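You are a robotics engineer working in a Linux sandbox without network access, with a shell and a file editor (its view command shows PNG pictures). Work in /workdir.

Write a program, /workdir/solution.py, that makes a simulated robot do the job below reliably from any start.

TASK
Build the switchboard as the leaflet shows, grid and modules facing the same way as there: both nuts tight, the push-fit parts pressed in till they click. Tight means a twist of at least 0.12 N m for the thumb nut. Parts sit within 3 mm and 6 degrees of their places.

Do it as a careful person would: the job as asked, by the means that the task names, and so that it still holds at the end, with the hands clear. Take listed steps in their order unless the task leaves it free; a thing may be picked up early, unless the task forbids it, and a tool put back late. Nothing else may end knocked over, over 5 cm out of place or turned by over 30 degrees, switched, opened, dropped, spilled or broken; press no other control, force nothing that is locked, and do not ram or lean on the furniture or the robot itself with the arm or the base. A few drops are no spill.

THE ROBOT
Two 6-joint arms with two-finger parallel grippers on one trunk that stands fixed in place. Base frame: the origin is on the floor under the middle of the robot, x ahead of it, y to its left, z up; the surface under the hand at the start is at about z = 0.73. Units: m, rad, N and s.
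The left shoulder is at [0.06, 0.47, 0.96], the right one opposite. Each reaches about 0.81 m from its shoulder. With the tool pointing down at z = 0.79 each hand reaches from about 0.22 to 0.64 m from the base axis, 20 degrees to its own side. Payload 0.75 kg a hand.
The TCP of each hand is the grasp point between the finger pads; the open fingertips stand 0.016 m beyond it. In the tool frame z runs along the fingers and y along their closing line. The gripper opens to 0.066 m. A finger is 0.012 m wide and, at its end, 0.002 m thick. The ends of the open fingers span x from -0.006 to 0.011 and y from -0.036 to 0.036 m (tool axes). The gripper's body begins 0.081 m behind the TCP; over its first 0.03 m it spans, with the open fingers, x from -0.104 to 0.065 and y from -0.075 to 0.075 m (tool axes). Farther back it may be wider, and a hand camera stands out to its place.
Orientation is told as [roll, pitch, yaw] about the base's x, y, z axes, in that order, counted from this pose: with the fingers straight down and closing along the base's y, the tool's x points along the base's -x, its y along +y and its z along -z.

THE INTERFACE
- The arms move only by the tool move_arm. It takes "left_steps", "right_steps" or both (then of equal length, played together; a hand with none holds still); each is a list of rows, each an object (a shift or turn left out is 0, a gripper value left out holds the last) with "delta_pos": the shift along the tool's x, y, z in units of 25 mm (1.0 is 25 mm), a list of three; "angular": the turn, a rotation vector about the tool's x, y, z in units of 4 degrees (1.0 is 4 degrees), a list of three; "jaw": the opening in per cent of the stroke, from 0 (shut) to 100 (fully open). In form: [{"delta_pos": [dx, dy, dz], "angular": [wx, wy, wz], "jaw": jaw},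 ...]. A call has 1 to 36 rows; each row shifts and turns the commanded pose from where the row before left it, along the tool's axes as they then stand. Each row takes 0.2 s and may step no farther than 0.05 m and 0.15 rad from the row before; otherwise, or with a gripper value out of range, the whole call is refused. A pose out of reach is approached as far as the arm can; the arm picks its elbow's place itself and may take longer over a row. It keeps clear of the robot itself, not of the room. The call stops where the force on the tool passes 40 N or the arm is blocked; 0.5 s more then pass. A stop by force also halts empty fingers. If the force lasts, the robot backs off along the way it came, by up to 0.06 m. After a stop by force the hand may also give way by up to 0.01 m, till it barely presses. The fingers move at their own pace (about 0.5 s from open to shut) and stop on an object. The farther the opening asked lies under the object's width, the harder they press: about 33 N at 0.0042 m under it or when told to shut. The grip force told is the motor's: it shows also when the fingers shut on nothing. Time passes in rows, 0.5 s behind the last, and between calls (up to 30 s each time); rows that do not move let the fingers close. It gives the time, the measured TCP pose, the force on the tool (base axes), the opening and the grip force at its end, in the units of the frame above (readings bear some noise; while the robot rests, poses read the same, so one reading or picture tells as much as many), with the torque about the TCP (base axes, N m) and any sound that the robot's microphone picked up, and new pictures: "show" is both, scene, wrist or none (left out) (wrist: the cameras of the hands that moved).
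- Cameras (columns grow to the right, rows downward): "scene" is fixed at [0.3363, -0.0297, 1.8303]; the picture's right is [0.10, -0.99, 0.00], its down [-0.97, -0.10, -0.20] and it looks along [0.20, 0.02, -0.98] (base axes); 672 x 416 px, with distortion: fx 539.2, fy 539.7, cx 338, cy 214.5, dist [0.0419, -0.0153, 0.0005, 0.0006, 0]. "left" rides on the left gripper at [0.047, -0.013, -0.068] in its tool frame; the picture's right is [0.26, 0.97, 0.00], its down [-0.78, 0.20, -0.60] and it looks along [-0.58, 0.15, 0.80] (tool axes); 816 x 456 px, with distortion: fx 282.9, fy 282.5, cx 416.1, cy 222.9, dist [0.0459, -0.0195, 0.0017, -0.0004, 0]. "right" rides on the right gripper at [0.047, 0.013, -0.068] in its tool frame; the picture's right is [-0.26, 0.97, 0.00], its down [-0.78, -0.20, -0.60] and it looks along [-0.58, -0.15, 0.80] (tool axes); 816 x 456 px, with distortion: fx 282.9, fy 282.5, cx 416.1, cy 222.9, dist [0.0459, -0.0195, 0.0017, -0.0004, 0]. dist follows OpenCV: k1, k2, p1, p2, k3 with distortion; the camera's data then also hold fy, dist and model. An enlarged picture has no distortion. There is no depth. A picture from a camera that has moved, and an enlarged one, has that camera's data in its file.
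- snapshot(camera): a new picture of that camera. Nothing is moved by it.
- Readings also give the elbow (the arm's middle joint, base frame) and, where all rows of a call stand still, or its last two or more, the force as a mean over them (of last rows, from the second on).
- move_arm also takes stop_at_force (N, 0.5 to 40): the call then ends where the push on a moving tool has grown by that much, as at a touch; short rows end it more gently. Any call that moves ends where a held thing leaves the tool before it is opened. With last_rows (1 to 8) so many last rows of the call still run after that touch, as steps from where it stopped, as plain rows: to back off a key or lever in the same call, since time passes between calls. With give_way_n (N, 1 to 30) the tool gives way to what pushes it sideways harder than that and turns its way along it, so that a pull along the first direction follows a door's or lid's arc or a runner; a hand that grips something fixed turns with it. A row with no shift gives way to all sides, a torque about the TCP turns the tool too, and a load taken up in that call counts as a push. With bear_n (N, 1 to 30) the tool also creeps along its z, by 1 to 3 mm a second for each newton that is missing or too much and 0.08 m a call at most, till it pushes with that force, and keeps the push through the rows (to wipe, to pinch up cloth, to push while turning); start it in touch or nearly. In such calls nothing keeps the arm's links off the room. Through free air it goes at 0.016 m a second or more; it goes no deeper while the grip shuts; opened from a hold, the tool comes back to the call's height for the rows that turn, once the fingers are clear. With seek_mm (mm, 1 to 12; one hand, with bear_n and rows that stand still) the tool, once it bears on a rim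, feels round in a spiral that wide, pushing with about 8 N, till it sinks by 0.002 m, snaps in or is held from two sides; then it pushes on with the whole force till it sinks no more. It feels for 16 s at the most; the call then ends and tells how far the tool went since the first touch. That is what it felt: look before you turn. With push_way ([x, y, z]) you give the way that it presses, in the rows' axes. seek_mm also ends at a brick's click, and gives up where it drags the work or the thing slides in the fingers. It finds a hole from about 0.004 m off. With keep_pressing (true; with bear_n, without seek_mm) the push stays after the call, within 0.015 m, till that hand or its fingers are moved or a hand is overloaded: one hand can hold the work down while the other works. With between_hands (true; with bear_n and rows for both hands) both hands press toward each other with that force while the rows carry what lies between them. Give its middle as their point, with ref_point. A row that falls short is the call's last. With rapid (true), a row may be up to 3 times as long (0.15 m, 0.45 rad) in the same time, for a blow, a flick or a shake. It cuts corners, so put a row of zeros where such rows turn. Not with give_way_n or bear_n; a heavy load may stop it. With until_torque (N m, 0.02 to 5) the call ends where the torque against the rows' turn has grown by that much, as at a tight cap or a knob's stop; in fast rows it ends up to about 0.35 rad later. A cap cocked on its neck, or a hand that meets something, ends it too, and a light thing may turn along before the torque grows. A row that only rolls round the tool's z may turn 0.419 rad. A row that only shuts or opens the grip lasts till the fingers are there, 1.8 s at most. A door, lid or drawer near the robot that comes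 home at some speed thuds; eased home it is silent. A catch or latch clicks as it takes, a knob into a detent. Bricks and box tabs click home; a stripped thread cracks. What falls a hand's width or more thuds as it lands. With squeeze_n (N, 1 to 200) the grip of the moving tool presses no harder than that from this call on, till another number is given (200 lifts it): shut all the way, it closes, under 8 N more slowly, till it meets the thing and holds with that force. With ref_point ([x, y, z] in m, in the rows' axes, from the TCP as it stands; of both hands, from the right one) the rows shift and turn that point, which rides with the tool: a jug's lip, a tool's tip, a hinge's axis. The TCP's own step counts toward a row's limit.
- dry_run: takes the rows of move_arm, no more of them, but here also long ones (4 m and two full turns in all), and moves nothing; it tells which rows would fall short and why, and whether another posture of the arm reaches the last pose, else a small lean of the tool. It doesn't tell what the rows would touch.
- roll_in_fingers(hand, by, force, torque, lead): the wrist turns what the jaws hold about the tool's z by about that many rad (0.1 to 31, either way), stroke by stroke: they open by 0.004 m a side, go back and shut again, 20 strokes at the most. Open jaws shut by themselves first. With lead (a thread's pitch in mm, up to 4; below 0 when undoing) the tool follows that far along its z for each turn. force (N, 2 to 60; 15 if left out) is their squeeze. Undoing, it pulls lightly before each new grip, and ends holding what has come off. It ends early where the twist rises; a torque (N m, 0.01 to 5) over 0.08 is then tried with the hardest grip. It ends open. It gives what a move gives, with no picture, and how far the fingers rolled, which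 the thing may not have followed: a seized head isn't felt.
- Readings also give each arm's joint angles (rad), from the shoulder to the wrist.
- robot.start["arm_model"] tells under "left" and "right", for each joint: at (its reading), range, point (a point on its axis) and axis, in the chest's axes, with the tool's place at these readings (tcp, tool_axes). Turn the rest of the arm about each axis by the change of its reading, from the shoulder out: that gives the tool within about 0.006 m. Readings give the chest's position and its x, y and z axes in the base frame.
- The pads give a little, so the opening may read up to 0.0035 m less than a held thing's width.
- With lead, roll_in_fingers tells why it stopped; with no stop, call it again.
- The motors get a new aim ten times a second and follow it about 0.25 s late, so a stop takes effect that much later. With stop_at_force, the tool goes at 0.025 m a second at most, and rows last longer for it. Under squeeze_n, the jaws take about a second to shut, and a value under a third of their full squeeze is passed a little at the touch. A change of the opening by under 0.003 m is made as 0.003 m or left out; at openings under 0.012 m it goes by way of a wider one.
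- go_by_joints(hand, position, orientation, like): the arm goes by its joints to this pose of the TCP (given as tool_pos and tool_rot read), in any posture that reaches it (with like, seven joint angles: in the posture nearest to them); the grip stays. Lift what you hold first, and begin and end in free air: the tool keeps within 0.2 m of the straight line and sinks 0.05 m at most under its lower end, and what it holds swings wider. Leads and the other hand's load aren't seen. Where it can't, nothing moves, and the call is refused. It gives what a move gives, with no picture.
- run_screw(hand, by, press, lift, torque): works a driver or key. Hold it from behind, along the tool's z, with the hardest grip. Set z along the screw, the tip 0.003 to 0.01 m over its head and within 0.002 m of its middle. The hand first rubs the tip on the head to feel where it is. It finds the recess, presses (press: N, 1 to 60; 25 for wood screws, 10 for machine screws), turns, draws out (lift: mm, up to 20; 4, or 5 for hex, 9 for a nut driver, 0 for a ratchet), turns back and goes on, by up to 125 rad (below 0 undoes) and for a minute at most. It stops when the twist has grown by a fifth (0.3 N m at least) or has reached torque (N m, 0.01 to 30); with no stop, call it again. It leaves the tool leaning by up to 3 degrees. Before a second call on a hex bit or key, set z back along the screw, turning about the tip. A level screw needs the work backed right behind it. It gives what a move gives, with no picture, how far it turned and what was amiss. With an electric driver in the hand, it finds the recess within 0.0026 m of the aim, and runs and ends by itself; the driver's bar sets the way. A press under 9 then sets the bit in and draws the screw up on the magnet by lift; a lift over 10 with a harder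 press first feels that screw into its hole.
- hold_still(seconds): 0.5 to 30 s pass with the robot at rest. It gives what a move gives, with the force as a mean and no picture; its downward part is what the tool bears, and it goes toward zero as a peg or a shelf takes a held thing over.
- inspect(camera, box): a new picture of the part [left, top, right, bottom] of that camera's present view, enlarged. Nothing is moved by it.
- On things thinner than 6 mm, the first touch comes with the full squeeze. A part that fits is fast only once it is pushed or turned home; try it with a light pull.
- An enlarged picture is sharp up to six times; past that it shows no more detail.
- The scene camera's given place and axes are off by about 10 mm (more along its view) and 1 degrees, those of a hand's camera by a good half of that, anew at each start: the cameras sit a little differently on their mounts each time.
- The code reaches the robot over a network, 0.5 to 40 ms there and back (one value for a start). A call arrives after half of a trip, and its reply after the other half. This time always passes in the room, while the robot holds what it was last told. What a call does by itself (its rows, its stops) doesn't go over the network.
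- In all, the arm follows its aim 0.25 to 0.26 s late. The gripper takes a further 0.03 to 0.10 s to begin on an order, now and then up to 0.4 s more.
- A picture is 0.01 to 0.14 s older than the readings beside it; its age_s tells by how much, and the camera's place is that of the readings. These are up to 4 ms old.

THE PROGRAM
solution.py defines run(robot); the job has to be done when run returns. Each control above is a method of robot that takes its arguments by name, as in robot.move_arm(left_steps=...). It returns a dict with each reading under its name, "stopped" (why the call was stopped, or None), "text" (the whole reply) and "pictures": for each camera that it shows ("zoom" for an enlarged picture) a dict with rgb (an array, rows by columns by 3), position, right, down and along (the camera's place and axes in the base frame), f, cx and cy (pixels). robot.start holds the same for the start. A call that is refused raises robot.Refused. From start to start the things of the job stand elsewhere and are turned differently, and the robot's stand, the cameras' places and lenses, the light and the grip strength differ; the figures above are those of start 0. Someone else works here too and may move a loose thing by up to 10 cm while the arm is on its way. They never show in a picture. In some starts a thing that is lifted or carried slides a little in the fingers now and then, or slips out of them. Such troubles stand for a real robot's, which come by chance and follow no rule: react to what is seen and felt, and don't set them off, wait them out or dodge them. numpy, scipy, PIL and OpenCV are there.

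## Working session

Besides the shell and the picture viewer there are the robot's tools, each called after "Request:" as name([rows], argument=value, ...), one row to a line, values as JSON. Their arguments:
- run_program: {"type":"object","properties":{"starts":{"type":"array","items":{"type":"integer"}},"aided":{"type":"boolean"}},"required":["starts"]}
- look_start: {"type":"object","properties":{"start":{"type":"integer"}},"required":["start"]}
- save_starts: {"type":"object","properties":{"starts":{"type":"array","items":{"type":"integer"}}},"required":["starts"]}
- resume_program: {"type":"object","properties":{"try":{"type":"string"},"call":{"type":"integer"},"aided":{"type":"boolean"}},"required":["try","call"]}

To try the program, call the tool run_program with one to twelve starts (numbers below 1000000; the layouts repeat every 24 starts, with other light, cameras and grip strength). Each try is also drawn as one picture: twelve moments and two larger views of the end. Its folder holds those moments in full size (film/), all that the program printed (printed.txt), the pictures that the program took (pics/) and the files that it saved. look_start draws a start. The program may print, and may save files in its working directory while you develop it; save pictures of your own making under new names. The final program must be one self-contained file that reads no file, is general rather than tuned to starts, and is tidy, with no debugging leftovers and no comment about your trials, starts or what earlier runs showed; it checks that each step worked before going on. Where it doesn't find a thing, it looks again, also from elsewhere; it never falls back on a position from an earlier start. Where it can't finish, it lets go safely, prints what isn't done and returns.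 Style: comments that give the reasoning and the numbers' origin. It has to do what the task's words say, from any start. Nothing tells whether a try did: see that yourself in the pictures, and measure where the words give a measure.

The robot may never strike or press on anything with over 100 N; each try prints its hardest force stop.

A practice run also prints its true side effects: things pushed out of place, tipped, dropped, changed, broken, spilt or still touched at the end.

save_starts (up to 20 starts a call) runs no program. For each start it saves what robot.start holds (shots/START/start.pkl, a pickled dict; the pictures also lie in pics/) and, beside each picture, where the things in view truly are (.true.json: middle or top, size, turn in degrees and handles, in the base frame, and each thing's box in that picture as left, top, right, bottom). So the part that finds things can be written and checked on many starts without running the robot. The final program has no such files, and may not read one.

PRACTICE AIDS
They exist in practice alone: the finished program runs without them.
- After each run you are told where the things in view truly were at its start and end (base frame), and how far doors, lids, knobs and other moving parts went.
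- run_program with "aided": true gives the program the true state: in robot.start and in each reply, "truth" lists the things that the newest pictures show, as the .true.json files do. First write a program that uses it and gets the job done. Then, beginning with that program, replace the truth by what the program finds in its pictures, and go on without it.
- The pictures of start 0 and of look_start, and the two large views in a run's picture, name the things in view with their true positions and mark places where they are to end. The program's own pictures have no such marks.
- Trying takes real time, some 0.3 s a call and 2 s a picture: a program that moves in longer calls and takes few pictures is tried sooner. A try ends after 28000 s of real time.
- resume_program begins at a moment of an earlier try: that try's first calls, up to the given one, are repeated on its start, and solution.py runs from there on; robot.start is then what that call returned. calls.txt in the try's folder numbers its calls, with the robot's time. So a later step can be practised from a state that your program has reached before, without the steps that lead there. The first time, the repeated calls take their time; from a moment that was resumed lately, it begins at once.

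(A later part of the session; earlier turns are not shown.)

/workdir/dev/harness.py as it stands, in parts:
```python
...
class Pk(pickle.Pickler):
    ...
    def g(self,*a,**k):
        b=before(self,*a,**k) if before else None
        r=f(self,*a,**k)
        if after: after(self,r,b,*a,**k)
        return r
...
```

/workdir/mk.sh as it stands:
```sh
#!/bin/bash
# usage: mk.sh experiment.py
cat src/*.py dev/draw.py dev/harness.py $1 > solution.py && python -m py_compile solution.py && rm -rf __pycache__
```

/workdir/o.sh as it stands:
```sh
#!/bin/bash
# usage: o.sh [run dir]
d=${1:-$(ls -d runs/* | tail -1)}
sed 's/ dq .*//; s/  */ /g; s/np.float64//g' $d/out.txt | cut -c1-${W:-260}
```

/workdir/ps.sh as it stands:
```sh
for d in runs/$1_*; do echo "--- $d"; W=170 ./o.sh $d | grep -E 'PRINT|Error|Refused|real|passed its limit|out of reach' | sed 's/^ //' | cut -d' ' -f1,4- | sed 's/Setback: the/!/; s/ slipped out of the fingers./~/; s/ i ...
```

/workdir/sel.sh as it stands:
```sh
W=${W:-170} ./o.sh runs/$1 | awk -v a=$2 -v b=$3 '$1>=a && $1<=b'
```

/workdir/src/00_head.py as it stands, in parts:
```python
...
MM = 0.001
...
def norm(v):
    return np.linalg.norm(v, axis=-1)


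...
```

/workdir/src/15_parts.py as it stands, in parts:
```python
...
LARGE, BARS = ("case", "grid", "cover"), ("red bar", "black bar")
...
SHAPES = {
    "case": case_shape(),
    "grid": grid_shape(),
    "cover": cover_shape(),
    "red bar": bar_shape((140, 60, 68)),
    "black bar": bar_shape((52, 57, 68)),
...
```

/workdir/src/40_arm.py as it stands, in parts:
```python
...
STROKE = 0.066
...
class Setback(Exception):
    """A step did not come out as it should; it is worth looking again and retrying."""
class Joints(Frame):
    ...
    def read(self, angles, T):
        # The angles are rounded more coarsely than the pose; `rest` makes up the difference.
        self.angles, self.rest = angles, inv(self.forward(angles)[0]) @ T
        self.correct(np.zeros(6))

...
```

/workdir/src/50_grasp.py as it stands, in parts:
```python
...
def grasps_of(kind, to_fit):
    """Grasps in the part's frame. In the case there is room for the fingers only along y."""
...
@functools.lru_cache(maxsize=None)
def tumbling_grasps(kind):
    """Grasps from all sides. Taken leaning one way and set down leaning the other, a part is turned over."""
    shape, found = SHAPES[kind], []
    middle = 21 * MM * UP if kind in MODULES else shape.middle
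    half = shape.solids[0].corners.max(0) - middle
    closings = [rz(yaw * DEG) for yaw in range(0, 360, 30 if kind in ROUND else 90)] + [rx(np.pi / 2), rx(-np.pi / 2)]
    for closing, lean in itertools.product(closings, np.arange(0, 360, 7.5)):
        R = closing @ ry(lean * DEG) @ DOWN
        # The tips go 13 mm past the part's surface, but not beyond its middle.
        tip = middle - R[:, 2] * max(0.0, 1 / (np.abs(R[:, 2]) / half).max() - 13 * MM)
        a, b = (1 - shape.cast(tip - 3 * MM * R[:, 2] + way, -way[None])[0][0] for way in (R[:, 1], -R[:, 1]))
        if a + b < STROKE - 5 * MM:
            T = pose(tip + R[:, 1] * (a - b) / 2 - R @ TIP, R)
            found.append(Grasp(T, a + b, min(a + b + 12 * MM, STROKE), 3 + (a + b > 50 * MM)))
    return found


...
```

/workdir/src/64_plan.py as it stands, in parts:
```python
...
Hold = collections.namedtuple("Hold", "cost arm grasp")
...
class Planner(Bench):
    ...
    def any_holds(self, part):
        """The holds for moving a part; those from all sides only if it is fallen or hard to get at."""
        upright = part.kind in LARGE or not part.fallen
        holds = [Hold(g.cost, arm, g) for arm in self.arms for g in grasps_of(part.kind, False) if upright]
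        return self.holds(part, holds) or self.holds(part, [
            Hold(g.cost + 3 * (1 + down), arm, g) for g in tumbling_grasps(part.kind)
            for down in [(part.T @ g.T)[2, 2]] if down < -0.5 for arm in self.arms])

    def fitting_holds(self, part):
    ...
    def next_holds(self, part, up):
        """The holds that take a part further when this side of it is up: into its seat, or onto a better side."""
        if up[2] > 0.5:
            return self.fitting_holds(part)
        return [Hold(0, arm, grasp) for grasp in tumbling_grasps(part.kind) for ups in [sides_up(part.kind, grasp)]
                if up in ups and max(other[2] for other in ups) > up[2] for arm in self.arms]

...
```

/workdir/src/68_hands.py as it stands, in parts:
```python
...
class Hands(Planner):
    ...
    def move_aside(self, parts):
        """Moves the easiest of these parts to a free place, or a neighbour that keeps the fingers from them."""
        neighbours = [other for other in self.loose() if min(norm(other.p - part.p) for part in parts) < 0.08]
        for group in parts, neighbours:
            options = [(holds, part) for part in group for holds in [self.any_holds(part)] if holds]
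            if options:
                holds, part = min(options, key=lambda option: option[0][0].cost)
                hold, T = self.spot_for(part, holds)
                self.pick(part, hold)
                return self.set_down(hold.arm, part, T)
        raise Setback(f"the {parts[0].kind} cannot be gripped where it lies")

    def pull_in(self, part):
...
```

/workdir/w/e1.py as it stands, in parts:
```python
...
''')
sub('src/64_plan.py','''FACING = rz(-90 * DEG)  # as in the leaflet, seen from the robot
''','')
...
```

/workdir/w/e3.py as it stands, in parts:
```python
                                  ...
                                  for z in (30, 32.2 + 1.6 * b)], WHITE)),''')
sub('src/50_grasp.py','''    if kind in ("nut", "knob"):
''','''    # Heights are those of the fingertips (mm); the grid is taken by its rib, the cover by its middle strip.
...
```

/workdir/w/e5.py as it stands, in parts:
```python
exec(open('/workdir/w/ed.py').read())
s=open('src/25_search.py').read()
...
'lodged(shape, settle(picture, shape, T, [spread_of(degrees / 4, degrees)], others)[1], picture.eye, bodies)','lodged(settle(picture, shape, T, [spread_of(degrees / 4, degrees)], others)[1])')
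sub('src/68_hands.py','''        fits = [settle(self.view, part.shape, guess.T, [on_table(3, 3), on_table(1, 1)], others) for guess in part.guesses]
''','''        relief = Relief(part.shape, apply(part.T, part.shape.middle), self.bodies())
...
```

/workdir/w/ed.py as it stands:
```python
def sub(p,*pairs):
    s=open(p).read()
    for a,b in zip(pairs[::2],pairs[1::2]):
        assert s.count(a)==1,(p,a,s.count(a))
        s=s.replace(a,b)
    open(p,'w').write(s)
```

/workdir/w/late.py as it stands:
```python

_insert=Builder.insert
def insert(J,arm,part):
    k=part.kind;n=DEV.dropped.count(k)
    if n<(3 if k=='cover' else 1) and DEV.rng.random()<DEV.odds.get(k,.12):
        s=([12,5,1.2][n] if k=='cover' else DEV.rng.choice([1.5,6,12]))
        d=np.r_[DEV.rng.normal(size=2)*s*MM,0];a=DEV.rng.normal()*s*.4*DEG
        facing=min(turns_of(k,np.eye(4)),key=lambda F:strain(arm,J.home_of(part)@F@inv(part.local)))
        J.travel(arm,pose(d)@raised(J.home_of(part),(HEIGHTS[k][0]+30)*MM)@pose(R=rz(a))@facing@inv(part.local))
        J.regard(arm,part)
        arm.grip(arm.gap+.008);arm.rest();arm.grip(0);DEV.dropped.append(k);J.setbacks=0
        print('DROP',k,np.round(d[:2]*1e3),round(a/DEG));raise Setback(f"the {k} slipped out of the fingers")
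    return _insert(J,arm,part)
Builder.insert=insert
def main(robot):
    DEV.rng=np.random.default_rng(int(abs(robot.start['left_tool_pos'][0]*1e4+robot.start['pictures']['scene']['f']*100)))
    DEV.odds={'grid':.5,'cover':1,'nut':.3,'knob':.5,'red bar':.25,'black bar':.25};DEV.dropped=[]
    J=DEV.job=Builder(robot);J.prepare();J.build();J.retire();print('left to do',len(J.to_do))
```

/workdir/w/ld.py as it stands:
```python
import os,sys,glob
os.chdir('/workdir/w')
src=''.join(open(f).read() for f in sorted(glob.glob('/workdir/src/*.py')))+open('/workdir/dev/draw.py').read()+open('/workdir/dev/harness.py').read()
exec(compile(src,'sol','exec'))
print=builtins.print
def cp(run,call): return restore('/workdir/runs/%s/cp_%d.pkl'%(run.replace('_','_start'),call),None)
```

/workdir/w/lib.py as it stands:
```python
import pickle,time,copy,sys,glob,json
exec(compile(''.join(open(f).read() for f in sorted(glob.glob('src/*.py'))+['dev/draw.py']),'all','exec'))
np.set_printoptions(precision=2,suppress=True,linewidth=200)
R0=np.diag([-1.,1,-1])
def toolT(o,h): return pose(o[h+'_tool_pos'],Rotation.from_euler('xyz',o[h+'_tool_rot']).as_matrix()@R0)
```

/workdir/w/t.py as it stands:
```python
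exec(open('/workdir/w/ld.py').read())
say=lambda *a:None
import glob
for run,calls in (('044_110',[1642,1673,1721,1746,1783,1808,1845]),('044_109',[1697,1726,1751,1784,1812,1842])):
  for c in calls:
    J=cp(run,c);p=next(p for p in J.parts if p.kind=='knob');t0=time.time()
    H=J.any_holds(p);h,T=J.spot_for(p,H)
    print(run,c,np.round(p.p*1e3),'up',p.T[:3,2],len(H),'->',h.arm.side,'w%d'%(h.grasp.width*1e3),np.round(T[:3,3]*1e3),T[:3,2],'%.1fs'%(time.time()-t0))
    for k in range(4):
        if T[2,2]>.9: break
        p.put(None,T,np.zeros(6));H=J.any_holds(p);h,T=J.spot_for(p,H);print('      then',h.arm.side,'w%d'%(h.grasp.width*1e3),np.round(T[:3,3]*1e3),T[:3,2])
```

```bash
cd /workdir && export OMP_NUM_THREADS=1 && python - <<'E'
exec(open('/workdir/w/ed.py').read())
sub('src/50_grasp.py','''    for closing, lean in itertools.product(closings, np.arange(0, 360, 7.5)):
''','''    for closing, lean, depth in itertools.product(closings, np.arange(0, 360, 7.5), (13 * MM, 4.5 * MM)):
''','''        # The tips go 13 mm past the part's surface, but not beyond its middle.
        tip = middle - R[:, 2] * max(0.0, 1 / (np.abs(R[:, 2]) / half).max() - 13 * MM)
''','''        # The tips go so deep past the part's surface, but not beyond its middle; shallow grasps are a last resort.
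        tip = middle - R[:, 2] * max(0.0, 1 / (np.abs(R[:, 2]) / half).max() - depth)
''','''3 + (a + b > 50 * MM)))''','''3 + (a + b > 50 * MM) + 4 * (depth < 5 * MM)))''')
sub('src/64_plan.py','''        return [Hold(0, arm, grasp) for grasp in tumbling''','''        return [Hold(grasp.cost, arm, grasp) for grasp in tumbling''')
sub('src/68_hands.py','''        raise Setback(f"the {parts[0].kind} cannot be gripped where it lies")
''','''        # A fallen part may have been misjudged, so it is looked at anew.
        parts[0].lost = parts[0].fallen
        raise Setback(f"the {parts[0].kind} cannot be gripped where it lies")
''')
E
python w/t.py; python w/ex.py 044_114 044_115:334 | cut -c1-150
```

```text
044_110 1642 [530. -30. 744.] up [ 0.01  0.01 -1.  ] 42 -> right w23 [ 407. -234.  742.] [ 0.5  -0.87  0.  ] 0.7s
      then right w23 [ 370. -220.  730.] [0. 0. 1.]
044_110 1673 [ 435. -225.  742.] up [-0.55  0.84 -0.02] 89 -> right w14 [ 430. -267.  742.] [0. 1. 0.] 1.0s
      then right w23 [ 410. -240.  730.] [0. 0. 1.]
044_110 1721 [ 436. -224.  742.] up [-0.52  0.85 -0.02] 90 -> right w14 [ 430. -267.  742.] [0. 1. 0.] 1.0s
      then right w23 [ 410. -240.  730.] [0. 0. 1.]
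044_110 1746 [ 503. -159.  742.] up [-0.85  0.53 -0.01] 79 -> right w14 [ 410. -267.  742.] [0. 1. 0.] 0.9s
      then right w23 [ 370. -280.  730.] [0. 0. 1.]
044_110 1783 [ 517. -184.  742.] up [-0.88  0.48 -0.03] 81 -> right w14 [ 493. -266.  742.] [-0.5   0.87  0.  ] 1.0s
      then right w23 [ 450. -220.  730.] [0. 0. 1.]
044_110 1808 [ 475. -204.  743.] up [-0.86  0.51 -0.01] 97 -> right w18 [ 370. -200.  730.] [0. 0. 1.] 3.0s
044_110 1845 [ 477. -226.  743.] up [-0.46  0.88 -0.04] 96 -> right w23 [ 430. -280.  730.] [0. 0. 1.] 3.0s
044_109 1697 [419. -57. 803.] up [-0.01  0.04 -1.  ] 299 -> right w23 [ 387. -214.  742.] [ 0.5  -0.87  0.  ] 1.0s
      then right w23 [ 390. -220.  730.] [0. 0. 1.]
044_109 1726 [ 415. -224.  742.] up [-0.55  0.83 -0.03] 88 -> right w14 [ 410. -267.  742.] [0. 1. 0.] 1.0s
      then right w23 [ 370. -260.  730.] [0. 0. 1.]
044_109 1751 [ 385. -228.  742.] up [ 0.04  1.   -0.  ] 117 -> right w22 [ 344. -243.  742.] [0.87 0.5  0.  ] 1.0s
      then right w23 [ 330. -200.  730.] [0. 0. 1.]
044_109 1784 [ 371. -226.  742.] up [0.02 1.   0.  ] 114 -> right w18 [ 370. -220.  730.] [0. 0. 1.] 3.0s
044_109 1812 [ 366. -228.  742.] up [ 0.09  0.99 -0.08] 111 -> right w22 [ 344. -243.  742.] [0.87 0.5  0.  ] 1.0s
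      then right w23 [ 390. -220.  730.] [0. 0. 1.]
044_109 1842 [ 351. -249.  742.] up [ 0.51  0.86 -0.05] 113 -> right w23 [ 310. -200.  730.] [0. 0. 1.] 3.1s
044_114 237 red bar | old [ 2 -1 -9] t126/57 s78 | scene [-1  0  0] t128/57 | new [ 0  0 -1] t126/57 s87 holds 20 9s
044_114 259 red bar | old [ 1  1 -9] t127/57 s76 | scene [-1  1  0] t126/57 | new [0 0 0] t125/57 s79 holds 32 9s
     [ 2  4 14] t151/90 [2.19 0.65 0.77]
     [ 2  4 14] t151/90 [2.19 0.65 0.77]
     [ 3 28 24] t90/90 [2.18 0.58 0.8 ]
     [ 3 28 24] t90/90 [2.18 0.58 0.8 ]
     [16  3 16] t89/90 [1.33 0.57 0.38]
     [16  3 16] t89/90 [1.33 0.57 0.38]
     [25  3 19] t0/90 [0.98 0.85 0.06]
     [25  3 19] t0/90 [0.98 0.85 0.06]
     [24  4 23] t8/90 [0.95 0.78 0.09]
     [24  4 23] t8/90 [0.95 0.78 0.09]
044_115 334 black bar | old [18  0 -9] t98/90 s57 | scene [ 2  4 14] t151/90 | new [ 1 -2 15] t149/90 s56 holds 83 8ssol:1225: RuntimeWarning: invalid value encountered in scalar subtract
sol:68: RuntimeWarning: invalid value encountered in matmul
```

```bash
cd /workdir && export OMP_NUM_THREADS=1 && python - <<'E'
exec(open('/workdir/w/ed.py').read())
sub('src/50_grasp.py','''    for closing, lean, depth in itertools.product(closings, np.arange(0, 360, 7.5), (13 * MM, 4.5 * MM)):
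''','''    for closing, lean in itertools.product(closings, np.arange(0, 360, 7.5)):
''','''def tumbling_grasps(kind):''','''def tumbling_grasps(kind, depth=13 * MM):''',
'''but not beyond its middle; shallow grasps are a last resort.''','''but not beyond its middle.''',
'''3 + (a + b > 50 * MM) + 4 * (depth < 5 * MM)))''','''3 + (a + b > 50 * MM)))''',
'''        if a + b < STROKE - 5 * MM:
''','''        # Gripped short of its full width, a round part would be squeezed out.
        if 1.8 * norm(R[:, 1] * half) < a + b < STROKE - 5 * MM:
''')
sub('src/64_plan.py','''        return [Hold(grasp.cost, arm, grasp) for grasp in tumbling''','''        return [Hold(0, arm, grasp) for grasp in tumbling''',
'''        """The holds for moving a part; those from all sides only if it is fallen or hard to get at."""
        upright = part.kind in LARGE or not part.fallen
        holds = [Hold(g.cost, arm, g) for arm in self.arms for g in grasps_of(part.kind, False) if upright]
        return self.holds(part, holds) or self.holds(part, [
            Hold(g.cost + 3 * (1 + down), arm, g) for g in tumbling_grasps(part.kind)
            for down in [(part.T @ g.T)[2, 2]] if down < -0.5 for arm in self.arms])
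''','''        """The holds for moving a part. If it is fallen or hard to get at: those from all sides, else shallow ones."""
        upright = part.kind in LARGE or not part.fallen
        holds = self.holds(part, [Hold(g.cost, arm, g) for arm in self.arms for g in grasps_of(part.kind, False) if upright])
        for depth in 13 * MM, 4.5 * MM:
            holds = holds or self.holds(part, [Hold(g.cost + 3 * (1 + down), arm, g) for g in tumbling_grasps(part.kind, depth)
                                               for down in [(part.T @ g.T)[2, 2]] if down < -0.5 for arm in self.arms])
        return holds
''')
E
python w/t.py; python w/ex.py 044_114 | cut -c1-150
python - <<'E'
exec(open('/workdir/w/ld.py').read())
new={k:len(tumbling_grasps(k)) for k in SHAPES};sh={k:len(tumbling_grasps(k,.0045)) for k in SHAPES}
exec(open('/workdir/w/bak6/50_grasp.py').read())
for k in SHAPES: print(k,len(tumbling_grasps(k)),new[k],sh[k],sorted({round(g.width*1e3) for g in tumbling_grasps(k) if np.isfinite(g.width)}))
E
```

```text
044_110 1642 [530. -30. 744.] up [ 0.01  0.01 -1.  ] 20 -> right w23 [ 407. -234.  742.] [ 0.5  -0.87  0.  ] 0.4s
      then right w23 [ 370. -220.  730.] [0. 0. 1.]
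044_110 1673 [ 435. -225.  742.] up [-0.55  0.84 -0.02] 49 -> right w14 [ 430. -267.  742.] [0. 1. 0.] 0.6s
      then right w23 [ 410. -240.  730.] [0. 0. 1.]
044_110 1721 [ 436. -224.  742.] up [-0.52  0.85 -0.02] 50 -> right w14 [ 430. -267.  742.] [0. 1. 0.] 0.6s
      then right w23 [ 410. -240.  730.] [0. 0. 1.]
044_110 1746 [ 503. -159.  742.] up [-0.85  0.53 -0.01] 42 -> right w22 [ 510. -153.  742.] [-0. -1.  0.] 0.5s
      then right w23 [ 390. -200.  730.] [0. 0. 1.]
044_110 1783 [ 517. -184.  742.] up [-0.88  0.48 -0.03] 41 -> right w14 [ 533. -286.  742.] [-0.5   0.87  0.  ] 0.5s
      then right w23 [ 550. -300.  730.] [0. 0. 1.]
044_110 1808 [ 475. -204.  743.] up [-0.86  0.51 -0.01] 53 -> right w23 [ 467. -194.  742.] [ 0.5  -0.87  0.  ] 0.6s
      then right w23 [ 350. -220.  730.] [0. 0. 1.]
044_110 1845 [ 477. -226.  743.] up [-0.46  0.88 -0.04] 50 -> right w23 [ 450. -240.  730.] [0. 0. 1.] 2.9s
044_109 1697 [419. -57. 803.] up [-0.01  0.04 -1.  ] 149 -> right w23 [ 387. -214.  742.] [ 0.5  -0.87  0.  ] 0.6s
      then right w23 [ 390. -220.  730.] [0. 0. 1.]
044_109 1726 [ 415. -224.  742.] up [-0.55  0.83 -0.03] 48 -> right w14 [ 410. -267.  742.] [0. 1. 0.] 0.6s
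      then right w23 [ 370. -260.  730.] [0. 0. 1.]
044_109 1751 [ 385. -228.  742.] up [ 0.04  1.   -0.  ] 68 -> right w22 [ 344. -243.  742.] [0.87 0.5  0.  ] 0.7s
      then right w23 [ 330. -200.  730.] [0. 0. 1.]
044_109 1784 [ 371. -226.  742.] up [0.02 1.   0.  ] 66 -> right w22 [ 344. -243.  742.] [0.87 0.5  0.  ] 0.7s
      then right w23 [ 330. -200.  730.] [0. 0. 1.]
044_109 1812 [ 366. -228.  742.] up [ 0.09  0.99 -0.08] 66 -> right w22 [ 344. -243.  742.] [0.87 0.5  0.  ] 0.6s
      then right w23 [ 310. -180.  730.] [0. 0. 1.]
044_109 1842 [ 351. -249.  742.] up [ 0.51  0.86 -0.05] 69 -> right w23 [ 350. -240.  730.] [0. 0. 1.] 2.9s
044_114 237 red bar | old [ 2 -1 -9] t126/57 s78 | scene [-1  0  0] t128/57 | new [ 0  0 -1] t126/57 s87 holds 4 9s
044_114 259 red bar | old [ 1  1 -9] t127/57 s76 | scene [-1  1  0] t126/57 | new [0 0 0] t125/57 s79 holds 8 9s
case 256 92 96 [10, 36]
grid 232 52 0 [4, 14]
cover 96 96 96 [22]
red bar 288 288 288 [12, 15, 60]
black bar 288 288 288 [12, 15, 60]
nut 672 672 304 [11, 14, 15, 16]
knob 672 672 320 [14, 22, 23, 24]
outlet 288 288 288 [30, 44, 45]
regulator 288 288 288 [30, 44, 45]
switch 288 288 288 [23, 31, 32, 33, 34, 44]
pilot 288 288 288 [23, 30, 32, 44]
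fuse 288 288 288 [23, 33, 44]sol:1222: RuntimeWarning: divide by zero encountered in scalar divide
sol:1222: RuntimeWarning: invalid value encountered in multiply
<string>:62: RuntimeWarning: divide by zero encountered in scalar divide
<string>:62: RuntimeWarning: invalid value encountered in multiply
<string>:65: RuntimeWarning: invalid value encountered in scalar subtract
```

```bash
cd /workdir && export OMP_NUM_THREADS=1 && python - <<'E'
exec(open('/workdir/w/ed.py').read())
sub('src/64_plan.py','''        for depth in 13 * MM, 4.5 * MM:
''','''        for depth in () if part.kind in LARGE else (13 * MM, 4.5 * MM):
''')
E
./mk.sh w/late.py; df -h /workdir | tail -1; du -sh runs
```

```text
/dev/vda        252G  5.2G   76G   7% /
3.7G	runs
```

Request:
run_program(starts=[108,111,112,113,114,115,116,117], aided=true)

```text
start 108: the program ran to its end; ended at 3415 s after 1948 calls; force stops 0; side effects: none; picture: runs/045_start108/film.png
truly, at the start (base frame, m): switchboard case middle [0.643, -0.014, 0.755], turned -107.0 degrees; module grid middle [0.696, 0.223, 0.737], turned -90.0 degrees; red terminal bar middle [0.495, 0.131, 0.738], turned -116.0 degrees; black terminal bar middle [0.5, 0.027, 0.738], turned -90.0 degrees; thumb nut middle [0.479, -0.137, 0.735], turned -81.0 degrees; thumb nut middle [0.444, -0.111, 0.735], turned -114.0 degrees; pilot module middle [0.576, -0.308, 0.746], turned -80.0 degrees; switch module middle [0.66, 0.361, 0.747], turned -65.0 degrees; switch module middle [0.566, 0.25, 0.747], turned -84.0 degrees; fan regulator middle [0.568, -0.196, 0.749], turned -85.0 degrees; fuse module middle [0.509, -0.317, 0.746], turned -99.0 degrees; switch module middle [0.579, 0.199, 0.747], turned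 -85.0 degrees; outlet module middle [0.366, 0.167, 0.745], turned -53.0 degrees; outlet module middle [0.476, 0.253, 0.745], turned -59.0 degrees; switch module middle [0.566, 0.154, 0.747], turned -92.0 degrees; regulator knob middle [0.383, -0.189, 0.737], turned -81.0 degrees
truly, at the end (base frame, m): switchboard case middle [0.355, 0.0, 0.755], turned -90.0 degrees; module grid middle [0.355, 0.0, 0.773], turned -90.0 degrees; pilot module middle [0.39, 0.062, 0.774], turned -89.0 degrees; switch module middle [0.321, -0.063, 0.775], turned -90.0 degrees; switch module middle [0.39, 0.011, 0.775], turned -90.0 degrees; fan regulator middle [0.39, -0.026, 0.777], turned -89.0 degrees; fuse module middle [0.391, -0.063, 0.775], turned -89.0 degrees; switch module middle [0.39, 0.037, 0.775], turned -89.0 degrees; outlet module middle [0.32, -0.025, 0.773], turned -90.0 degrees; outlet module middle [0.32, 0.024, 0.773], turned -90.0 degrees; switch module middle [0.32, 0.062, 0.775], turned -89.0 degrees; regulator knob middle [0.383, -0.189, 0.737], turned -81.0 degrees; cover plate middle [0.353, 0.0, 0.78], turned -90.0 degrees
left to do 2

start 111: the program ran to its end; ended at 1621 s after 1519 calls; force stops 0; side effects: none; picture: runs/045_start111/film.png
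truly, at the start (base frame, m): switchboard case middle [0.632, 0.015, 0.755], turned -90.0 degrees; module grid middle [0.698, 0.234, 0.737], turned -90.0 degrees; red terminal bar middle [0.455, 0.069, 0.738], turned -93.0 degrees; black terminal bar middle [0.513, -0.002, 0.738], turned -98.0 degrees; thumb nut middle [0.425, -0.039, 0.735], turned -98.0 degrees; thumb nut middle [0.573, -0.25, 0.735], turned -93.0 degrees; pilot module middle [0.546, -0.144, 0.746], turned -102.0 degrees; switch module middle [0.647, 0.361, 0.747], turned -89.0 degrees; switch module middle [0.507, 0.175, 0.747], turned -114.0 degrees; fan regulator middle [0.433, -0.112, 0.749], turned -69.0 degrees; fuse module middle [0.52, -0.327, 0.746], turned -96.0 degrees; switch module middle [0.54, 0.247, 0.747], turned -72.0 degrees; outlet module middle [0.467, 0.317, 0.745], turned -54.0 degrees; outlet module middle [0.435, 0.142, 0.745], turned -99.0 degrees; switch module middle [0.511, 0.072, 0.747], turned -98.0 degrees; regulator knob middle [0.49, -0.279, 0.737], turned -92.0 degrees
truly, at the end (base frame, m): switchboard case middle [0.353, -0.001, 0.755], turned -91.0 degrees; module grid middle [0.354, 0.0, 0.773], turned -91.0 degrees; pilot module middle [0.39, 0.062, 0.774], turned -91.0 degrees; switch module middle [0.318, -0.062, 0.775], turned -92.0 degrees; switch module middle [0.32, 0.063, 0.775], turned -91.0 degrees; fan regulator middle [0.388, -0.027, 0.777], turned -91.0 degrees; fuse module middle [0.388, -0.063, 0.775], turned -91.0 degrees; switch module middle [0.389, 0.036, 0.775], turned -91.0 degrees; outlet module middle [0.318, -0.024, 0.773], turned -91.0 degrees; outlet module middle [0.319, 0.025, 0.773], turned -91.0 degrees; switch module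 middle [0.389, 0.01, 0.775], turned -91.0 degrees; regulator knob middle [0.388, -0.027, 0.795], turned -63.0 degrees; cover plate middle [0.353, -0.001, 0.777], turned -91.0 degrees
left to do 0

start 112: the program ran to its end; ended at 2796 s after 1660 calls; force stops 0; side effects: none; picture: runs/045_start112/film.png
truly, at the start (base frame, m): switchboard case middle [0.601, -0.021, 0.755], turned -92.0 degrees; module grid middle [0.702, 0.229, 0.737], turned -84.0 degrees; red terminal bar middle [0.443, 0.04, 0.738], turned -95.0 degrees; black terminal bar middle [0.476, -0.08, 0.738], turned -71.0 degrees; thumb nut middle [0.462, -0.153, 0.735], turned -92.0 degrees; thumb nut middle [0.433, -0.196, 0.735], turned -112.0 degrees; pilot module middle [0.567, -0.29, 0.746], turned -87.0 degrees; switch module middle [0.548, 0.321, 0.747], turned -81.0 degrees; switch module middle [0.584, 0.255, 0.747], turned -91.0 degrees; fan regulator middle [0.549, -0.184, 0.749], turned -84.0 degrees; fuse module middle [0.493, -0.328, 0.746], turned -95.0 degrees; switch module middle [0.555, 0.204, 0.747], turned -99.0 degrees; outlet module middle [0.396, 0.178, 0.745], turned -87.0 degrees; outlet module middle [0.466, 0.247, 0.745], turned -76.0 degrees; switch module middle [0.502, 0.122, 0.747], turned -97.0 degrees; regulator knob middle [0.487, -0.283, 0.737], turned -110.0 degrees
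truly, at the end (base frame, m): switchboard case middle [0.355, -0.001, 0.755], turned -93.0 degrees; module grid middle [0.354, 0.0, 0.773], turned -93.0 degrees; pilot module middle [0.392, 0.061, 0.774], turned -92.0 degrees; switch module middle [0.391, 0.035, 0.775], turned -93.0 degrees; switch module middle [0.322, 0.064, 0.775], turned -93.0 degrees; fan regulator middle [0.388, -0.027, 0.777], turned -92.0 degrees; fuse module middle [0.387, -0.064, 0.775], turned -93.0 degrees; switch module middle [0.39, 0.01, 0.775], turned -93.0 degrees; outlet module middle [0.321, 0.026, 0.773], turned -93.0 degrees; outlet module middle [0.318, -0.023, 0.773], turned -93.0 degrees; switch module middle [0.317, -0.061, 0.775], turned -93.0 degrees; regulator knob middle [0.458, -0.159, 0.737], turned -110.0 degrees; cover plate middle [0.355, 0.0, 0.778], turned -92.0 degrees
left to do 2

start 113: the program ran to its end; ended at 3655 s after 1724 calls; force stops 0; side effects: none; picture: runs/045_start113/film.png
truly, at the start (base frame, m): switchboard case middle [0.644, -0.015, 0.755], turned -112.0 degrees; module grid middle [0.708, 0.269, 0.737], turned -80.0 degrees; red terminal bar middle [0.458, 0.054, 0.738], turned -95.0 degrees; black terminal bar middle [0.458, -0.026, 0.738], turned -101.0 degrees; thumb nut middle [0.462, -0.129, 0.735], turned -62.0 degrees; thumb nut middle [0.508, -0.218, 0.735], turned -59.0 degrees; pilot module middle [0.561, -0.259, 0.746], turned -92.0 degrees; switch module middle [0.542, 0.314, 0.747], turned -115.0 degrees; switch module middle [0.505, 0.254, 0.747], turned -74.0 degrees; fan regulator middle [0.563, -0.202, 0.749], turned -89.0 degrees; fuse module middle [0.533, -0.342, 0.746], turned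 -110.0 degrees; switch module middle [0.57, 0.217, 0.747], turned -86.0 degrees; outlet module middle [0.408, 0.275, 0.745], turned -69.0 degrees; outlet module middle [0.477, 0.184, 0.745], turned -51.0 degrees; switch module middle [0.494, 0.121, 0.747], turned -91.0 degrees; regulator knob middle [0.477, -0.297, 0.737], turned -55.0 degrees
truly, at the end (base frame, m): switchboard case middle [0.36, 0.007, 0.755], turned -91.0 degrees; module grid middle [0.361, 0.007, 0.773], turned -91.0 degrees; pilot module middle [0.397, 0.069, 0.774], turned -91.0 degrees; switch module middle [0.396, 0.018, 0.775], turned -91.0 degrees; switch module middle [0.325, -0.055, 0.775], turned -91.0 degrees; fan regulator middle [0.395, -0.019, 0.777], turned -91.0 degrees; fuse module middle [0.395, -0.056, 0.775], turned -91.0 degrees; switch module middle [0.396, 0.044, 0.775], turned -91.0 degrees; outlet module middle [0.325, -0.017, 0.773], turned -91.0 degrees; outlet module middle [0.326, 0.032, 0.773], turned -91.0 degrees; switch module middle [0.327, 0.07, 0.775], turned -91.0 degrees; regulator knob middle [0.477, -0.297, 0.737], turned -55.0 degrees; cover plate middle [0.361, 0.007, 0.778], turned -91.0 degrees
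left to do 2

start 114: the program ran to its end; ended at 3196 s after 1800 calls; force stops 0; side effects: none; picture: runs/045_start114/film.png
truly, at the start (base frame, m): switchboard case middle [0.633, -0.004, 0.755], turned -94.0 degrees; module grid middle [0.69, 0.259, 0.737], turned -95.0 degrees; red terminal bar middle [0.481, 0.04, 0.738], turned -71.0 degrees; black terminal bar middle [0.525, -0.092, 0.738], turned -92.0 degrees; thumb nut middle [0.566, -0.151, 0.735], turned -99.0 degrees; thumb nut middle [0.429, -0.171, 0.735], turned -75.0 degrees; pilot module middle [0.585, -0.253, 0.746], turned -79.0 degrees; switch module middle [0.548, 0.345, 0.747], turned -94.0 degrees; switch module middle [0.468, 0.271, 0.747], turned -63.0 degrees; fan regulator middle [0.437, -0.058, 0.749], turned -124.0 degrees; fuse module middle [0.496, -0.322, 0.746], turned -117.0 degrees; switch module middle [0.572, 0.21, 0.747], turned -80.0 degrees; outlet module middle [0.371, 0.176, 0.745], turned -75.0 degrees; outlet module middle [0.492, 0.167, 0.745], turned -59.0 degrees; switch module middle [0.5, 0.101, 0.747], turned -97.0 degrees; regulator knob middle [0.505, -0.175, 0.737], turned -116.0 degrees
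truly, at the end (base frame, m): switchboard case middle [0.352, 0.0, 0.755], turned -92.0 degrees; module grid middle [0.352, 0.0, 0.773], turned -91.0 degrees; pilot module middle [0.388, 0.062, 0.774], turned -91.0 degrees; switch module middle [0.318, 0.064, 0.775], turned -91.0 degrees; switch module middle [0.387, 0.011, 0.775], turned -92.0 degrees; fan regulator middle [0.386, -0.026, 0.777], turned -91.0 degrees; fuse module middle [0.385, -0.063, 0.775], turned -91.0 degrees; switch module middle [0.315, -0.061, 0.775], turned -92.0 degrees; outlet module middle [0.316, -0.023, 0.773], turned -92.0 degrees; outlet module middle [0.317, 0.026, 0.773], turned -91.0 degrees; switch module middle [0.388, 0.036, 0.775], turned -91.0 degrees; regulator knob middle [0.452, -0.16, 0.737], turned -116.0 degrees; cover plate middle [0.353, 0.003, 0.78], turned -90.0 degrees
left to do 2

start 115: the program ran to its end; ended at 3680 s after 2029 calls; force stops 0; side effects: none; picture: runs/045_start115/film.png
truly, at the start (base frame, m): switchboard case middle [0.605, -0.004, 0.755], turned -99.0 degrees; module grid middle [0.689, 0.252, 0.737], turned -87.0 degrees; red terminal bar middle [0.443, 0.052, 0.738], turned -87.0 degrees; black terminal bar middle [0.457, -0.036, 0.738], turned -88.0 degrees; thumb nut middle [0.424, -0.11, 0.735], turned -105.0 degrees; thumb nut middle [0.486, -0.111, 0.735], turned -83.0 degrees; pilot module middle [0.587, -0.288, 0.746], turned -105.0 degrees; switch module middle [0.472, 0.264, 0.747], turned -114.0 degrees; switch module middle [0.483, 0.216, 0.747], turned -94.0 degrees; fan regulator middle [0.58, -0.183, 0.749], turned -70.0 degrees; fuse module middle [0.5, -0.333, 0.746], turned -74.0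 degrees; switch module middle [0.498, 0.146, 0.747], turned -65.0 degrees; outlet module middle [0.389, 0.215, 0.745], turned -80.0 degrees; outlet module middle [0.391, 0.136, 0.745], turned -112.0 degrees; switch module middle [0.573, 0.14, 0.747], turned -95.0 degrees; regulator knob middle [0.401, -0.238, 0.737], turned -123.0 degrees
truly, at the end (base frame, m): switchboard case middle [0.356, 0.004, 0.755], turned -91.0 degrees; module grid middle [0.356, 0.005, 0.773], turned -91.0 degrees; pilot module middle [0.393, 0.066, 0.774], turned -91.0 degrees; switch module middle [0.32, -0.057, 0.775], turned -92.0 degrees; switch module middle [0.392, 0.041, 0.775], turned -91.0 degrees; fan regulator middle [0.391, -0.022, 0.777], turned -91.0 degrees; fuse module middle [0.39, -0.059, 0.775], turned -91.0 degrees; switch module middle [0.391, 0.015, 0.775], turned -92.0 degrees; outlet module middle [0.321, -0.019, 0.773], turned -92.0 degrees; outlet module middle [0.322, 0.03, 0.773], turned -91.0 degrees; switch module middle [0.323, 0.068, 0.775], turned -91.0 degrees; regulator knob middle [0.401, -0.238, 0.737], turned -123.0 degrees; cover plate middle [0.356, 0.006, 0.779], turned -92.0 degrees
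left to do 2

start 116: the program ran to its end; ended at 3532 s after 1638 calls; force stops 0; side effects: none; picture: runs/045_start116/film.png
truly, at the start (base frame, m): switchboard case middle [0.604, 0.009, 0.755], turned -95.0 degrees; module grid middle [0.694, 0.26, 0.737], turned -100.0 degrees; red terminal bar middle [0.453, 0.017, 0.738], turned -58.0 degrees; black terminal bar middle [0.451, -0.086, 0.738], turned -121.0 degrees; thumb nut middle [0.482, -0.149, 0.735], turned -121.0 degrees; thumb nut middle [0.396, -0.144, 0.735], turned -61.0 degrees; pilot module middle [0.568, -0.28, 0.746], turned -97.0 degrees; switch module middle [0.564, 0.33, 0.747], turned -107.0 degrees; switch module middle [0.561, 0.267, 0.747], turned -96.0 degrees; fan regulator middle [0.546, -0.166, 0.749], turned -91.0 degrees; fuse module middle [0.454, -0.318, 0.746], turned -107.0 degrees; switch module middle [0.504, 0.156, 0.747], turned -73.0 degrees; outlet module middle [0.484, 0.309, 0.745], turned -119.0 degrees; outlet module middle [0.362, 0.098, 0.745], turned -79.0 degrees; switch module middle [0.568, 0.173, 0.747], turned -84.0 degrees; regulator knob middle [0.386, -0.201, 0.737], turned -113.0 degrees
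truly, at the end (base frame, m): switchboard case middle [0.346, 0.004, 0.755], turned -90.0 degrees; module grid middle [0.346, 0.005, 0.773], turned -90.0 degrees; pilot module middle [0.381, 0.067, 0.774], turned -89.0 degrees; switch module middle [0.311, -0.058, 0.775], turned -90.0 degrees; switch module middle [0.311, 0.067, 0.775], turned -89.0 degrees; fan regulator middle [0.381, -0.021, 0.777], turned -89.0 degrees; fuse module middle [0.381, -0.058, 0.775], turned -90.0 degrees; switch module middle [0.381, 0.042, 0.775], turned -90.0 degrees; outlet module middle [0.311, -0.02, 0.773], turned -90.0 degrees; outlet module middle [0.311, 0.029, 0.773], turned -90.0 degrees; switch module middle [0.381, 0.016, 0.775], turned -90.0 degrees; regulator knob middle [0.386, -0.201, 0.737], turned -113.0 degrees; cover plate middle [0.346, 0.004, 0.779], turned -90.0 degrees
left to do 2

start 117: the program ran to its end; ended at 3199 s after 1708 calls; force stops 0; side effects: none; picture: runs/045_start117/film.png
truly, at the start (base frame, m): switchboard case middle [0.62, -0.022, 0.755], turned -90.0 degrees; module grid middle [0.699, 0.235, 0.737], turned -86.0 degrees; red terminal bar middle [0.462, 0.097, 0.738], turned -106.0 degrees; black terminal bar middle [0.506, -0.074, 0.738], turned -71.0 degrees; thumb nut middle [0.578, -0.168, 0.735], turned -74.0 degrees; thumb nut middle [0.455, -0.186, 0.735], turned -74.0 degrees; pilot module middle [0.558, -0.217, 0.746], turned -117.0 degrees; switch module middle [0.503, 0.205, 0.747], turned -94.0 degrees; switch module middle [0.504, 0.266, 0.747], turned -52.0 degrees; fan regulator middle [0.436, -0.054, 0.749], turned -127.0 degrees; fuse module middle [0.477, -0.317, 0.746], turned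 -108.0 degrees; switch module middle [0.57, 0.205, 0.747], turned -65.0 degrees; outlet module middle [0.383, 0.168, 0.745], turned -57.0 degrees; outlet module middle [0.359, 0.095, 0.745], turned -101.0 degrees; switch module middle [0.457, 0.031, 0.747], turned -79.0 degrees; regulator knob middle [0.473, -0.225, 0.737], turned -80.0 degrees
truly, at the end (base frame, m): switchboard case middle [0.35, -0.003, 0.755], turned -91.0 degrees; module grid middle [0.351, -0.003, 0.773], turned -91.0 degrees; pilot module middle [0.387, 0.059, 0.774], turned -91.0 degrees; switch module middle [0.386, 0.007, 0.775], turned -92.0 degrees; switch module middle [0.387, 0.033, 0.775], turned -91.0 degrees; fan regulator middle [0.385, -0.03, 0.777], turned -91.0 degrees; fuse module middle [0.385, -0.066, 0.775], turned -91.0 degrees; switch module middle [0.317, 0.06, 0.775], turned -91.0 degrees; outlet module middle [0.315, -0.027, 0.773], turned -91.0 degrees; outlet module middle [0.316, 0.022, 0.773], turned -91.0 degrees; switch module middle [0.315, -0.065, 0.775], turned -92.0 degrees; regulator knob middle [0.473, -0.225, 0.737], turned -80.0 degrees; cover plate middle [0.351, -0.002, 0.78], turned -91.0 degrees
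left to do 2
```

```bash
cd /workdir && ./ps.sh 045
```

```text
--- runs/045_start108
|509 DROP grid [ 7. -6.] -3|593 DROP nut [-2. 1.] 0|1125 DROP regulator [ 7. -9.] -3|1568 DROP cover [7. 6.] 0|1600 DROP cover [-3. -0.] 0|1641 ! cover is not to be seen.++++++++|1948 left to do 2|1948 6111 s, cpu 1475 s
--- runs/045_start111
|330 DROP black bar [ 0. -2.] 0|556 DROP nut [ 3. 26.] -1|1337 DROP cover [0. 1.] -6|1362 DROP cover [-10. -2.] 2|1396 DROP cover [-1. 1.] 0|1519 left to do 0|1519 1712 s, cpu 175 s
--- runs/045_start112
|405 DROP grid [-1. 1.] 0|788 DROP outlet [9. 3.] 0|1279 DROP cover [-5. 2.] -7|1319 DROP cover [3. 5.] 5|1349 DROP cover [-1. -0.] 0|1390 ! cover is not to be seen.|1422 ! cover?++|1555 ! fingers did not get round the cover.|1573 ! fingers did not close on the cover.|1582 ! cover?|1621 ! cover is not to be seen.+|1660 left to do 2|1660 4946 s, cpu 1120 s
--- runs/045_start113
|61 ! nut?|903 DROP switch [2. 2.] -3|993 ! switch?+|1256 DROP cover [10. 1.] -5|1297 ! fingers did not close on the cover.|1330 DROP cover [-7. -8.] -2|1362 DROP cover [-0. -2.] -1|1404 ! cover is not to be seen.++|1522 ! cover?|1563 ! cover is not to be seen.|1601 ! cover?+|1680 ! cover is not to be seen.+|1724 left to do 2|1724 6657 s, cpu 1869 s
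--- runs/045_start114
|209 DROP red bar [-2. -0.] 0|381 DROP black bar [0. 2.] 0|605 DROP grid [11. -6.] 1|1447 DROP cover [ 7. -1.] 2|1489 ! cover is not to be seen.+|1561 ! cover?|1602 ! cover is not to be seen.++++|1797 ! cover?|1800 left to do 2|1800 5905 s, cpu 1409 s
--- runs/045_start115
|73 ! nut?|328 DROP black bar [ -2. -14.] 3|676 DROP nut [ 1. -1.] 1|1198 DROP switch [-18. 2.] -3|1508 DROP fuse [ 1. -1.] 0|1627 DROP cover [12. 13.] 1|1665 DROP cover [ 5. -6.] -1|1698 DROP cover [-0. -1.] 0|1739 ! cover is not to be seen.++++++|1994 ! cover cannot be gripped where it lies.|2026 ! cover?|2029 left to do 2|2029 6553 s, cpu 1738 s
--- runs/045_start116
|1057 DROP pilot [-10. -11.] 4|1223 DROP cover [-11. -1.] -1|1255 DROP cover [ 0. 11.] -2|1286 DROP cover [-0. -1.] 0|1326 ! cover is not to be seen.+|1403 ! cover?|1443 ! cover is not to be seen.++|1558 ! cover?|1598 ! cover is not to be seen.|1635 ! cover?|1638 left to do 2|1638 6615 s, cpu 1851 s
--- runs/045_start117
|683 DROP nut [-1. -2.] 0|1351 DROP cover [-7. -1.] -9|1379 DROP cover [ 1. -3.] -3|1404 DROP cover [2. 1.] 0|1437 ! cover?++++++++|1708 left to do 2|1708 5978 s, cpu 1458 s
```

```bash
cd /workdir && for r in 108:1600:1645 112:1349:1392 113:1362:1405 114:1447:1490 115:1698:1740 116:1286:1327 117:1404:1470; do IFS=: read s a b <<< "$r"; echo "--- $s"; ./sel.sh 045_start$s $a $b | grep -E 'tumbled.*TRUE \[\(|adopt|examine|PRINT|## (pick|press|set_d)' | cut -c1-150 | head -9; done
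```

```text
--- 108
1600 1681.1 PRINT DROP cover [-3. -0.] 0
1600 1681.1 PRINT Setback: the cover slipped out of the fingers.
1609 1687.9 tumbled 23 cover [349. 2. 771.] 68 22 [349. 3. 789.] tilt 0 TRUE [([0.353, 0.0, 0.78], 0)] 9s
1614 1687.9 ## examine cover@(349,2)
1616 1728.8 tumbled 29 cover [349. 2. 771.] -5 20 [346. 17. 813.] tilt 16 TRUE [([0.353, 0.0, 0.78], 0)] 8s
1625 1802.7 tumbled 38 cover [349. 2. 771.] 47 0 [354. 8. 781.] tilt 4 TRUE [([0.353, 0.0, 0.78], 0)] 8s
1628 1827.3 tumbled 40 cover [349. 2. 771.] 51 0 [351. -4. 780.] tilt 13 TRUE [([0.353, 0.0, 0.78], 0)] 9s
1641 1895.3 PRINT Setback: the cover is not to be seen.
--- 112
1349 1427.9 PRINT DROP cover [-1. -0.] 0
1349 1427.9 PRINT Setback: the cover slipped out of the fingers.
1358 1434.4 tumbled 19 cover [347. 0. 771.] 63 62 [347. 1. 788.] tilt 6 TRUE [([0.355, 0.0, 0.778], 0)] 10s
1363 1434.4 ## examine cover@(346,0)
1365 1471.9 tumbled 24 cover [347. 0. 771.] 7 26 [324. 29. 803.] tilt 0 TRUE [([0.355, 0.0, 0.778], 0)] 8s
1374 1541.8 tumbled 31 cover [347. 0. 771.] 26 0 [360. 75. 813.] tilt 9 TRUE [([0.355, 0.0, 0.778], 0)] 8s
1377 1566.3 tumbled 33 cover [347. 0. 771.] 16 0 [336. 53. 781.] tilt 14 TRUE [([0.355, 0.0, 0.778], 0)] 7s
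1390 1631.9 PRINT Setback: the cover is not to be seen.
--- 113
1362 1605.4 PRINT DROP cover [-0. -2.] -1
1362 1605.4 PRINT Setback: the cover slipped out of the fingers.
1372 1612.0 tumbled 40 cover [355. 7. 771.] 71 24 [354. 8. 781.] tilt 0 TRUE [([0.361, 0.007, 0.778], 0)] 10s
1377 1612.0 ## examine cover@(354,6)
1379 1656.3 tumbled 45 cover [355. 7. 771.] 0 0 TRUE [([0.361, 0.007, 0.778], 0)] 7s
1388 1723.9 tumbled 53 cover [355. 7. 771.] 40 0 [342. 34. 786.] tilt 0 TRUE [([0.361, 0.007, 0.778], 0)] 10s
1391 1750.1 tumbled 55 cover [355. 7. 771.] 34 0 [356. -61. 803.] tilt 0 TRUE [([0.361, 0.007, 0.778], 0)] 9s
1394 1781.9 tumbled 59 cover [355. 7. 771.] 55 91 [353. 13. 780.] tilt 0 TRUE [([0.361, 0.007, 0.778], 0)] 11s
1404 1827.9 PRINT Setback: the cover is not to be seen.
--- 114
1447 1427.8 PRINT DROP cover [ 7. -1.] 2
1447 1427.8 PRINT Setback: the cover slipped out of the fingers.
1457 1434.4 tumbled 13 cover [355. 1. 771.] 66 27 [351. 5. 791.] tilt 0 TRUE [([0.353, 0.003, 0.78], 0)] 10s
1462 1434.4 ## examine cover@(355,1)
1464 1473.2 tumbled 18 cover [355. 1. 771.] 19 16 [342. 8. 803.] tilt 0 TRUE [([0.353, 0.003, 0.78], 0)] 7s
1473 1547.6 tumbled 29 cover [355. 1. 771.] 40 0 [343. 89. 770.] tilt 12 TRUE [([0.353, 0.003, 0.78], 0)] 9s
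1476 1573.7 tumbled 31 cover [355. 1. 771.] 12 0 [ 360. -126. 766.] tilt 12 TRUE [([0.353, 0.003, 0.78], 0)] 9s
1489 1629.5 PRINT Setback: the cover is not to be seen.
--- 115
1698 1890.6 PRINT DROP cover [-0. -1.] 0
1698 1890.6 PRINT Setback: the cover slipped out of the fingers.
1704 1897.5 tumbled 57 cover [349. -32. 780.] 67 79 [351. 4. 792.] tilt 0 TRUE [([0.356, 0.006, 0.779], 1)] 9s
1708 1897.5 tumbled 61 cover [352. -2. 771.] 67 79 [351. 4. 792.] tilt 0 TRUE [([0.356, 0.006, 0.779], 1)] 10s
1712 1897.5 ## examine cover@(352,-1)
1714 1944.4 tumbled 65 cover [349. -32. 780.] 0 0 TRUE [([0.356, 0.006, 0.779], 1)] 7s
1714 1944.4 tumbled 67 cover [352. -2. 771.] 10 13 [337. 18. 803.] tilt 0 TRUE [([0.356, 0.006, 0.779], 1)] 9s
1723 2007.3 tumbled 74 cover [349. -32. 780.] 59 0 [336. -67. 781.] tilt 16 TRUE [([0.356, 0.006, 0.779], 1)] 10s
1723 2007.3 tumbled 76 cover [352. -2. 771.] 54 0 [345. 45. 799.] tilt 0 TRUE [([0.356, 0.006, 0.779], 1)] 9s
--- 116
1286 1390.4 PRINT DROP cover [-0. -1.] 0
1286 1390.4 PRINT Setback: the cover slipped out of the fingers.
1295 1397.0 tumbled 17 cover [348. 1. 771.] 70 23 [349. 2. 783.] tilt 0 TRUE [([0.346, 0.004, 0.779], 1)] 10s
1298 1397.0 adopt cover [347. 41. 809.] up [-0.18 0.25 0.95]
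1300 1397.0 ## examine cover@(344,39)
1302 1437.1 tumbled 22 cover [347. 41. 807.] 0 0 TRUE [([0.346, 0.004, 0.779], 1)] 7s
1310 1505.0 tumbled 32 cover [347. 41. 807.] 35 0 [347. 23. 780.] tilt 13 TRUE [([0.346, 0.004, 0.779], 1)] 8s
1313 1530.6 tumbled 34 cover [347. 41. 807.] 60 0 [335. 114. 776.] tilt 17 TRUE [([0.346, 0.004, 0.779], 1)] 8s
1316 1555.5 tumbled 37 cover [347. 41. 807.] 50 89 [345. 7. 784.] tilt 0 TRUE [([0.346, 0.004, 0.779], 1)] 10s
--- 117
1404 1423.1 PRINT DROP cover [2. 1.] 0
1404 1423.1 PRINT Setback: the cover slipped out of the fingers.
1410 1429.7 tumbled 5 cover [345. -51. 780.] 78 96 [347. -5. 784.] tilt 0 TRUE [([0.351, -0.002, 0.78], 0)] 10s
1412 1429.7 tumbled 7 cover [347. -4. 771.] 73 93 [348. -4. 781.] tilt 0 TRUE [([0.351, -0.002, 0.78], 0)] 11s
1416 1429.7 adopt cover [343. -7. 811.] up [0.23 0.1 0.97]
1417 1429.7 ## examine cover@(341,-4)
1419 1470.9 tumbled 12 cover [345. -47. 780.] 0 0 TRUE [([0.351, -0.002, 0.78], 0)] 8s
1419 1470.9 tumbled 13 cover [343. -7. 812.] 0 0 TRUE [([0.351, -0.002, 0.78], 0)] 7s
1427 1528.6 tumbled 18 cover [345. -47. 780.] 71 0 [333. -74. 781.] tilt 15 TRUE [([0.351, -0.002, 0.78], 0)] 11s
```

```bash
cd /workdir && export OMP_NUM_THREADS=1 && cat w/tn.py; python w/tn.py 3 500 045_113:40 045_114:13 045_117:5
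```

```text
# tn.py cols size run:n ...  raw crops of tumbled_near dumps
exec(open('w/lib.py').read())
def loadtn(path):
    d=pickle.load(open(path,'rb'));pic=Picture.__new__(Picture);pic.__dict__.update(d['pic']);pic.rgb=pic.rgb.astype(np.float32);pic.blurs={}
    sh=lambda n: HAND_BLOCK if n=='block' else SHAPES[n] if isinstance(n,str) else finger_shape(round(n,4))
    d['bodies']=[(sh(n),T) for n,T in d['bodies']];d['hiding']=[(sh(n),T) for n,T in d['hiding']];d['pic']=pic;return d
def crop(d,size,T=None,c=None,label=''):
    pic=d['pic'];sh=SHAPES[d['kind']]
    if c is None: c=apply(d['result'][2],sh.middle) if d['result'][2] is not None else d['place']
    m=pic.project(c);h=1.35*sh.radius/pic.scale(c)+4;k=size/2/h
    im=cv2.warpAffine((255*(pic.rgb/255)**.7).astype(np.uint8)[:,:,::-1],np.array([[k,0,size/2-m[0]*k],[0,k,size/2-m[1]*k]]),(size,size),flags=cv2.INTER_CUBIC)
    if T is not None:
        e=Edges(pic,sh,T,d['bodies']+d['hiding'])
        for p in (pic.project(e.points)-m)*k+size/2: cv2.circle(im,tuple(int(round(v)) for v in p),1,(0,255,0),-1)
    return cv2.putText(im,label,(4,14),0,.45,(0,255,255))
if __name__=='__main__':
    ims=[]
    for a in sys.argv[3:]:
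        run,n,*o=a.split(':');d=loadtn(glob.glob('runs/%s/tn_*_%s.pkl'%(run.replace('_','_start'),n))[0]);ims.append(crop(d,int(sys.argv[2]),d['result'][2] if o else None,label=a))
    cv2.imwrite('w/a.png',tile(ims,int(sys.argv[1])))
```

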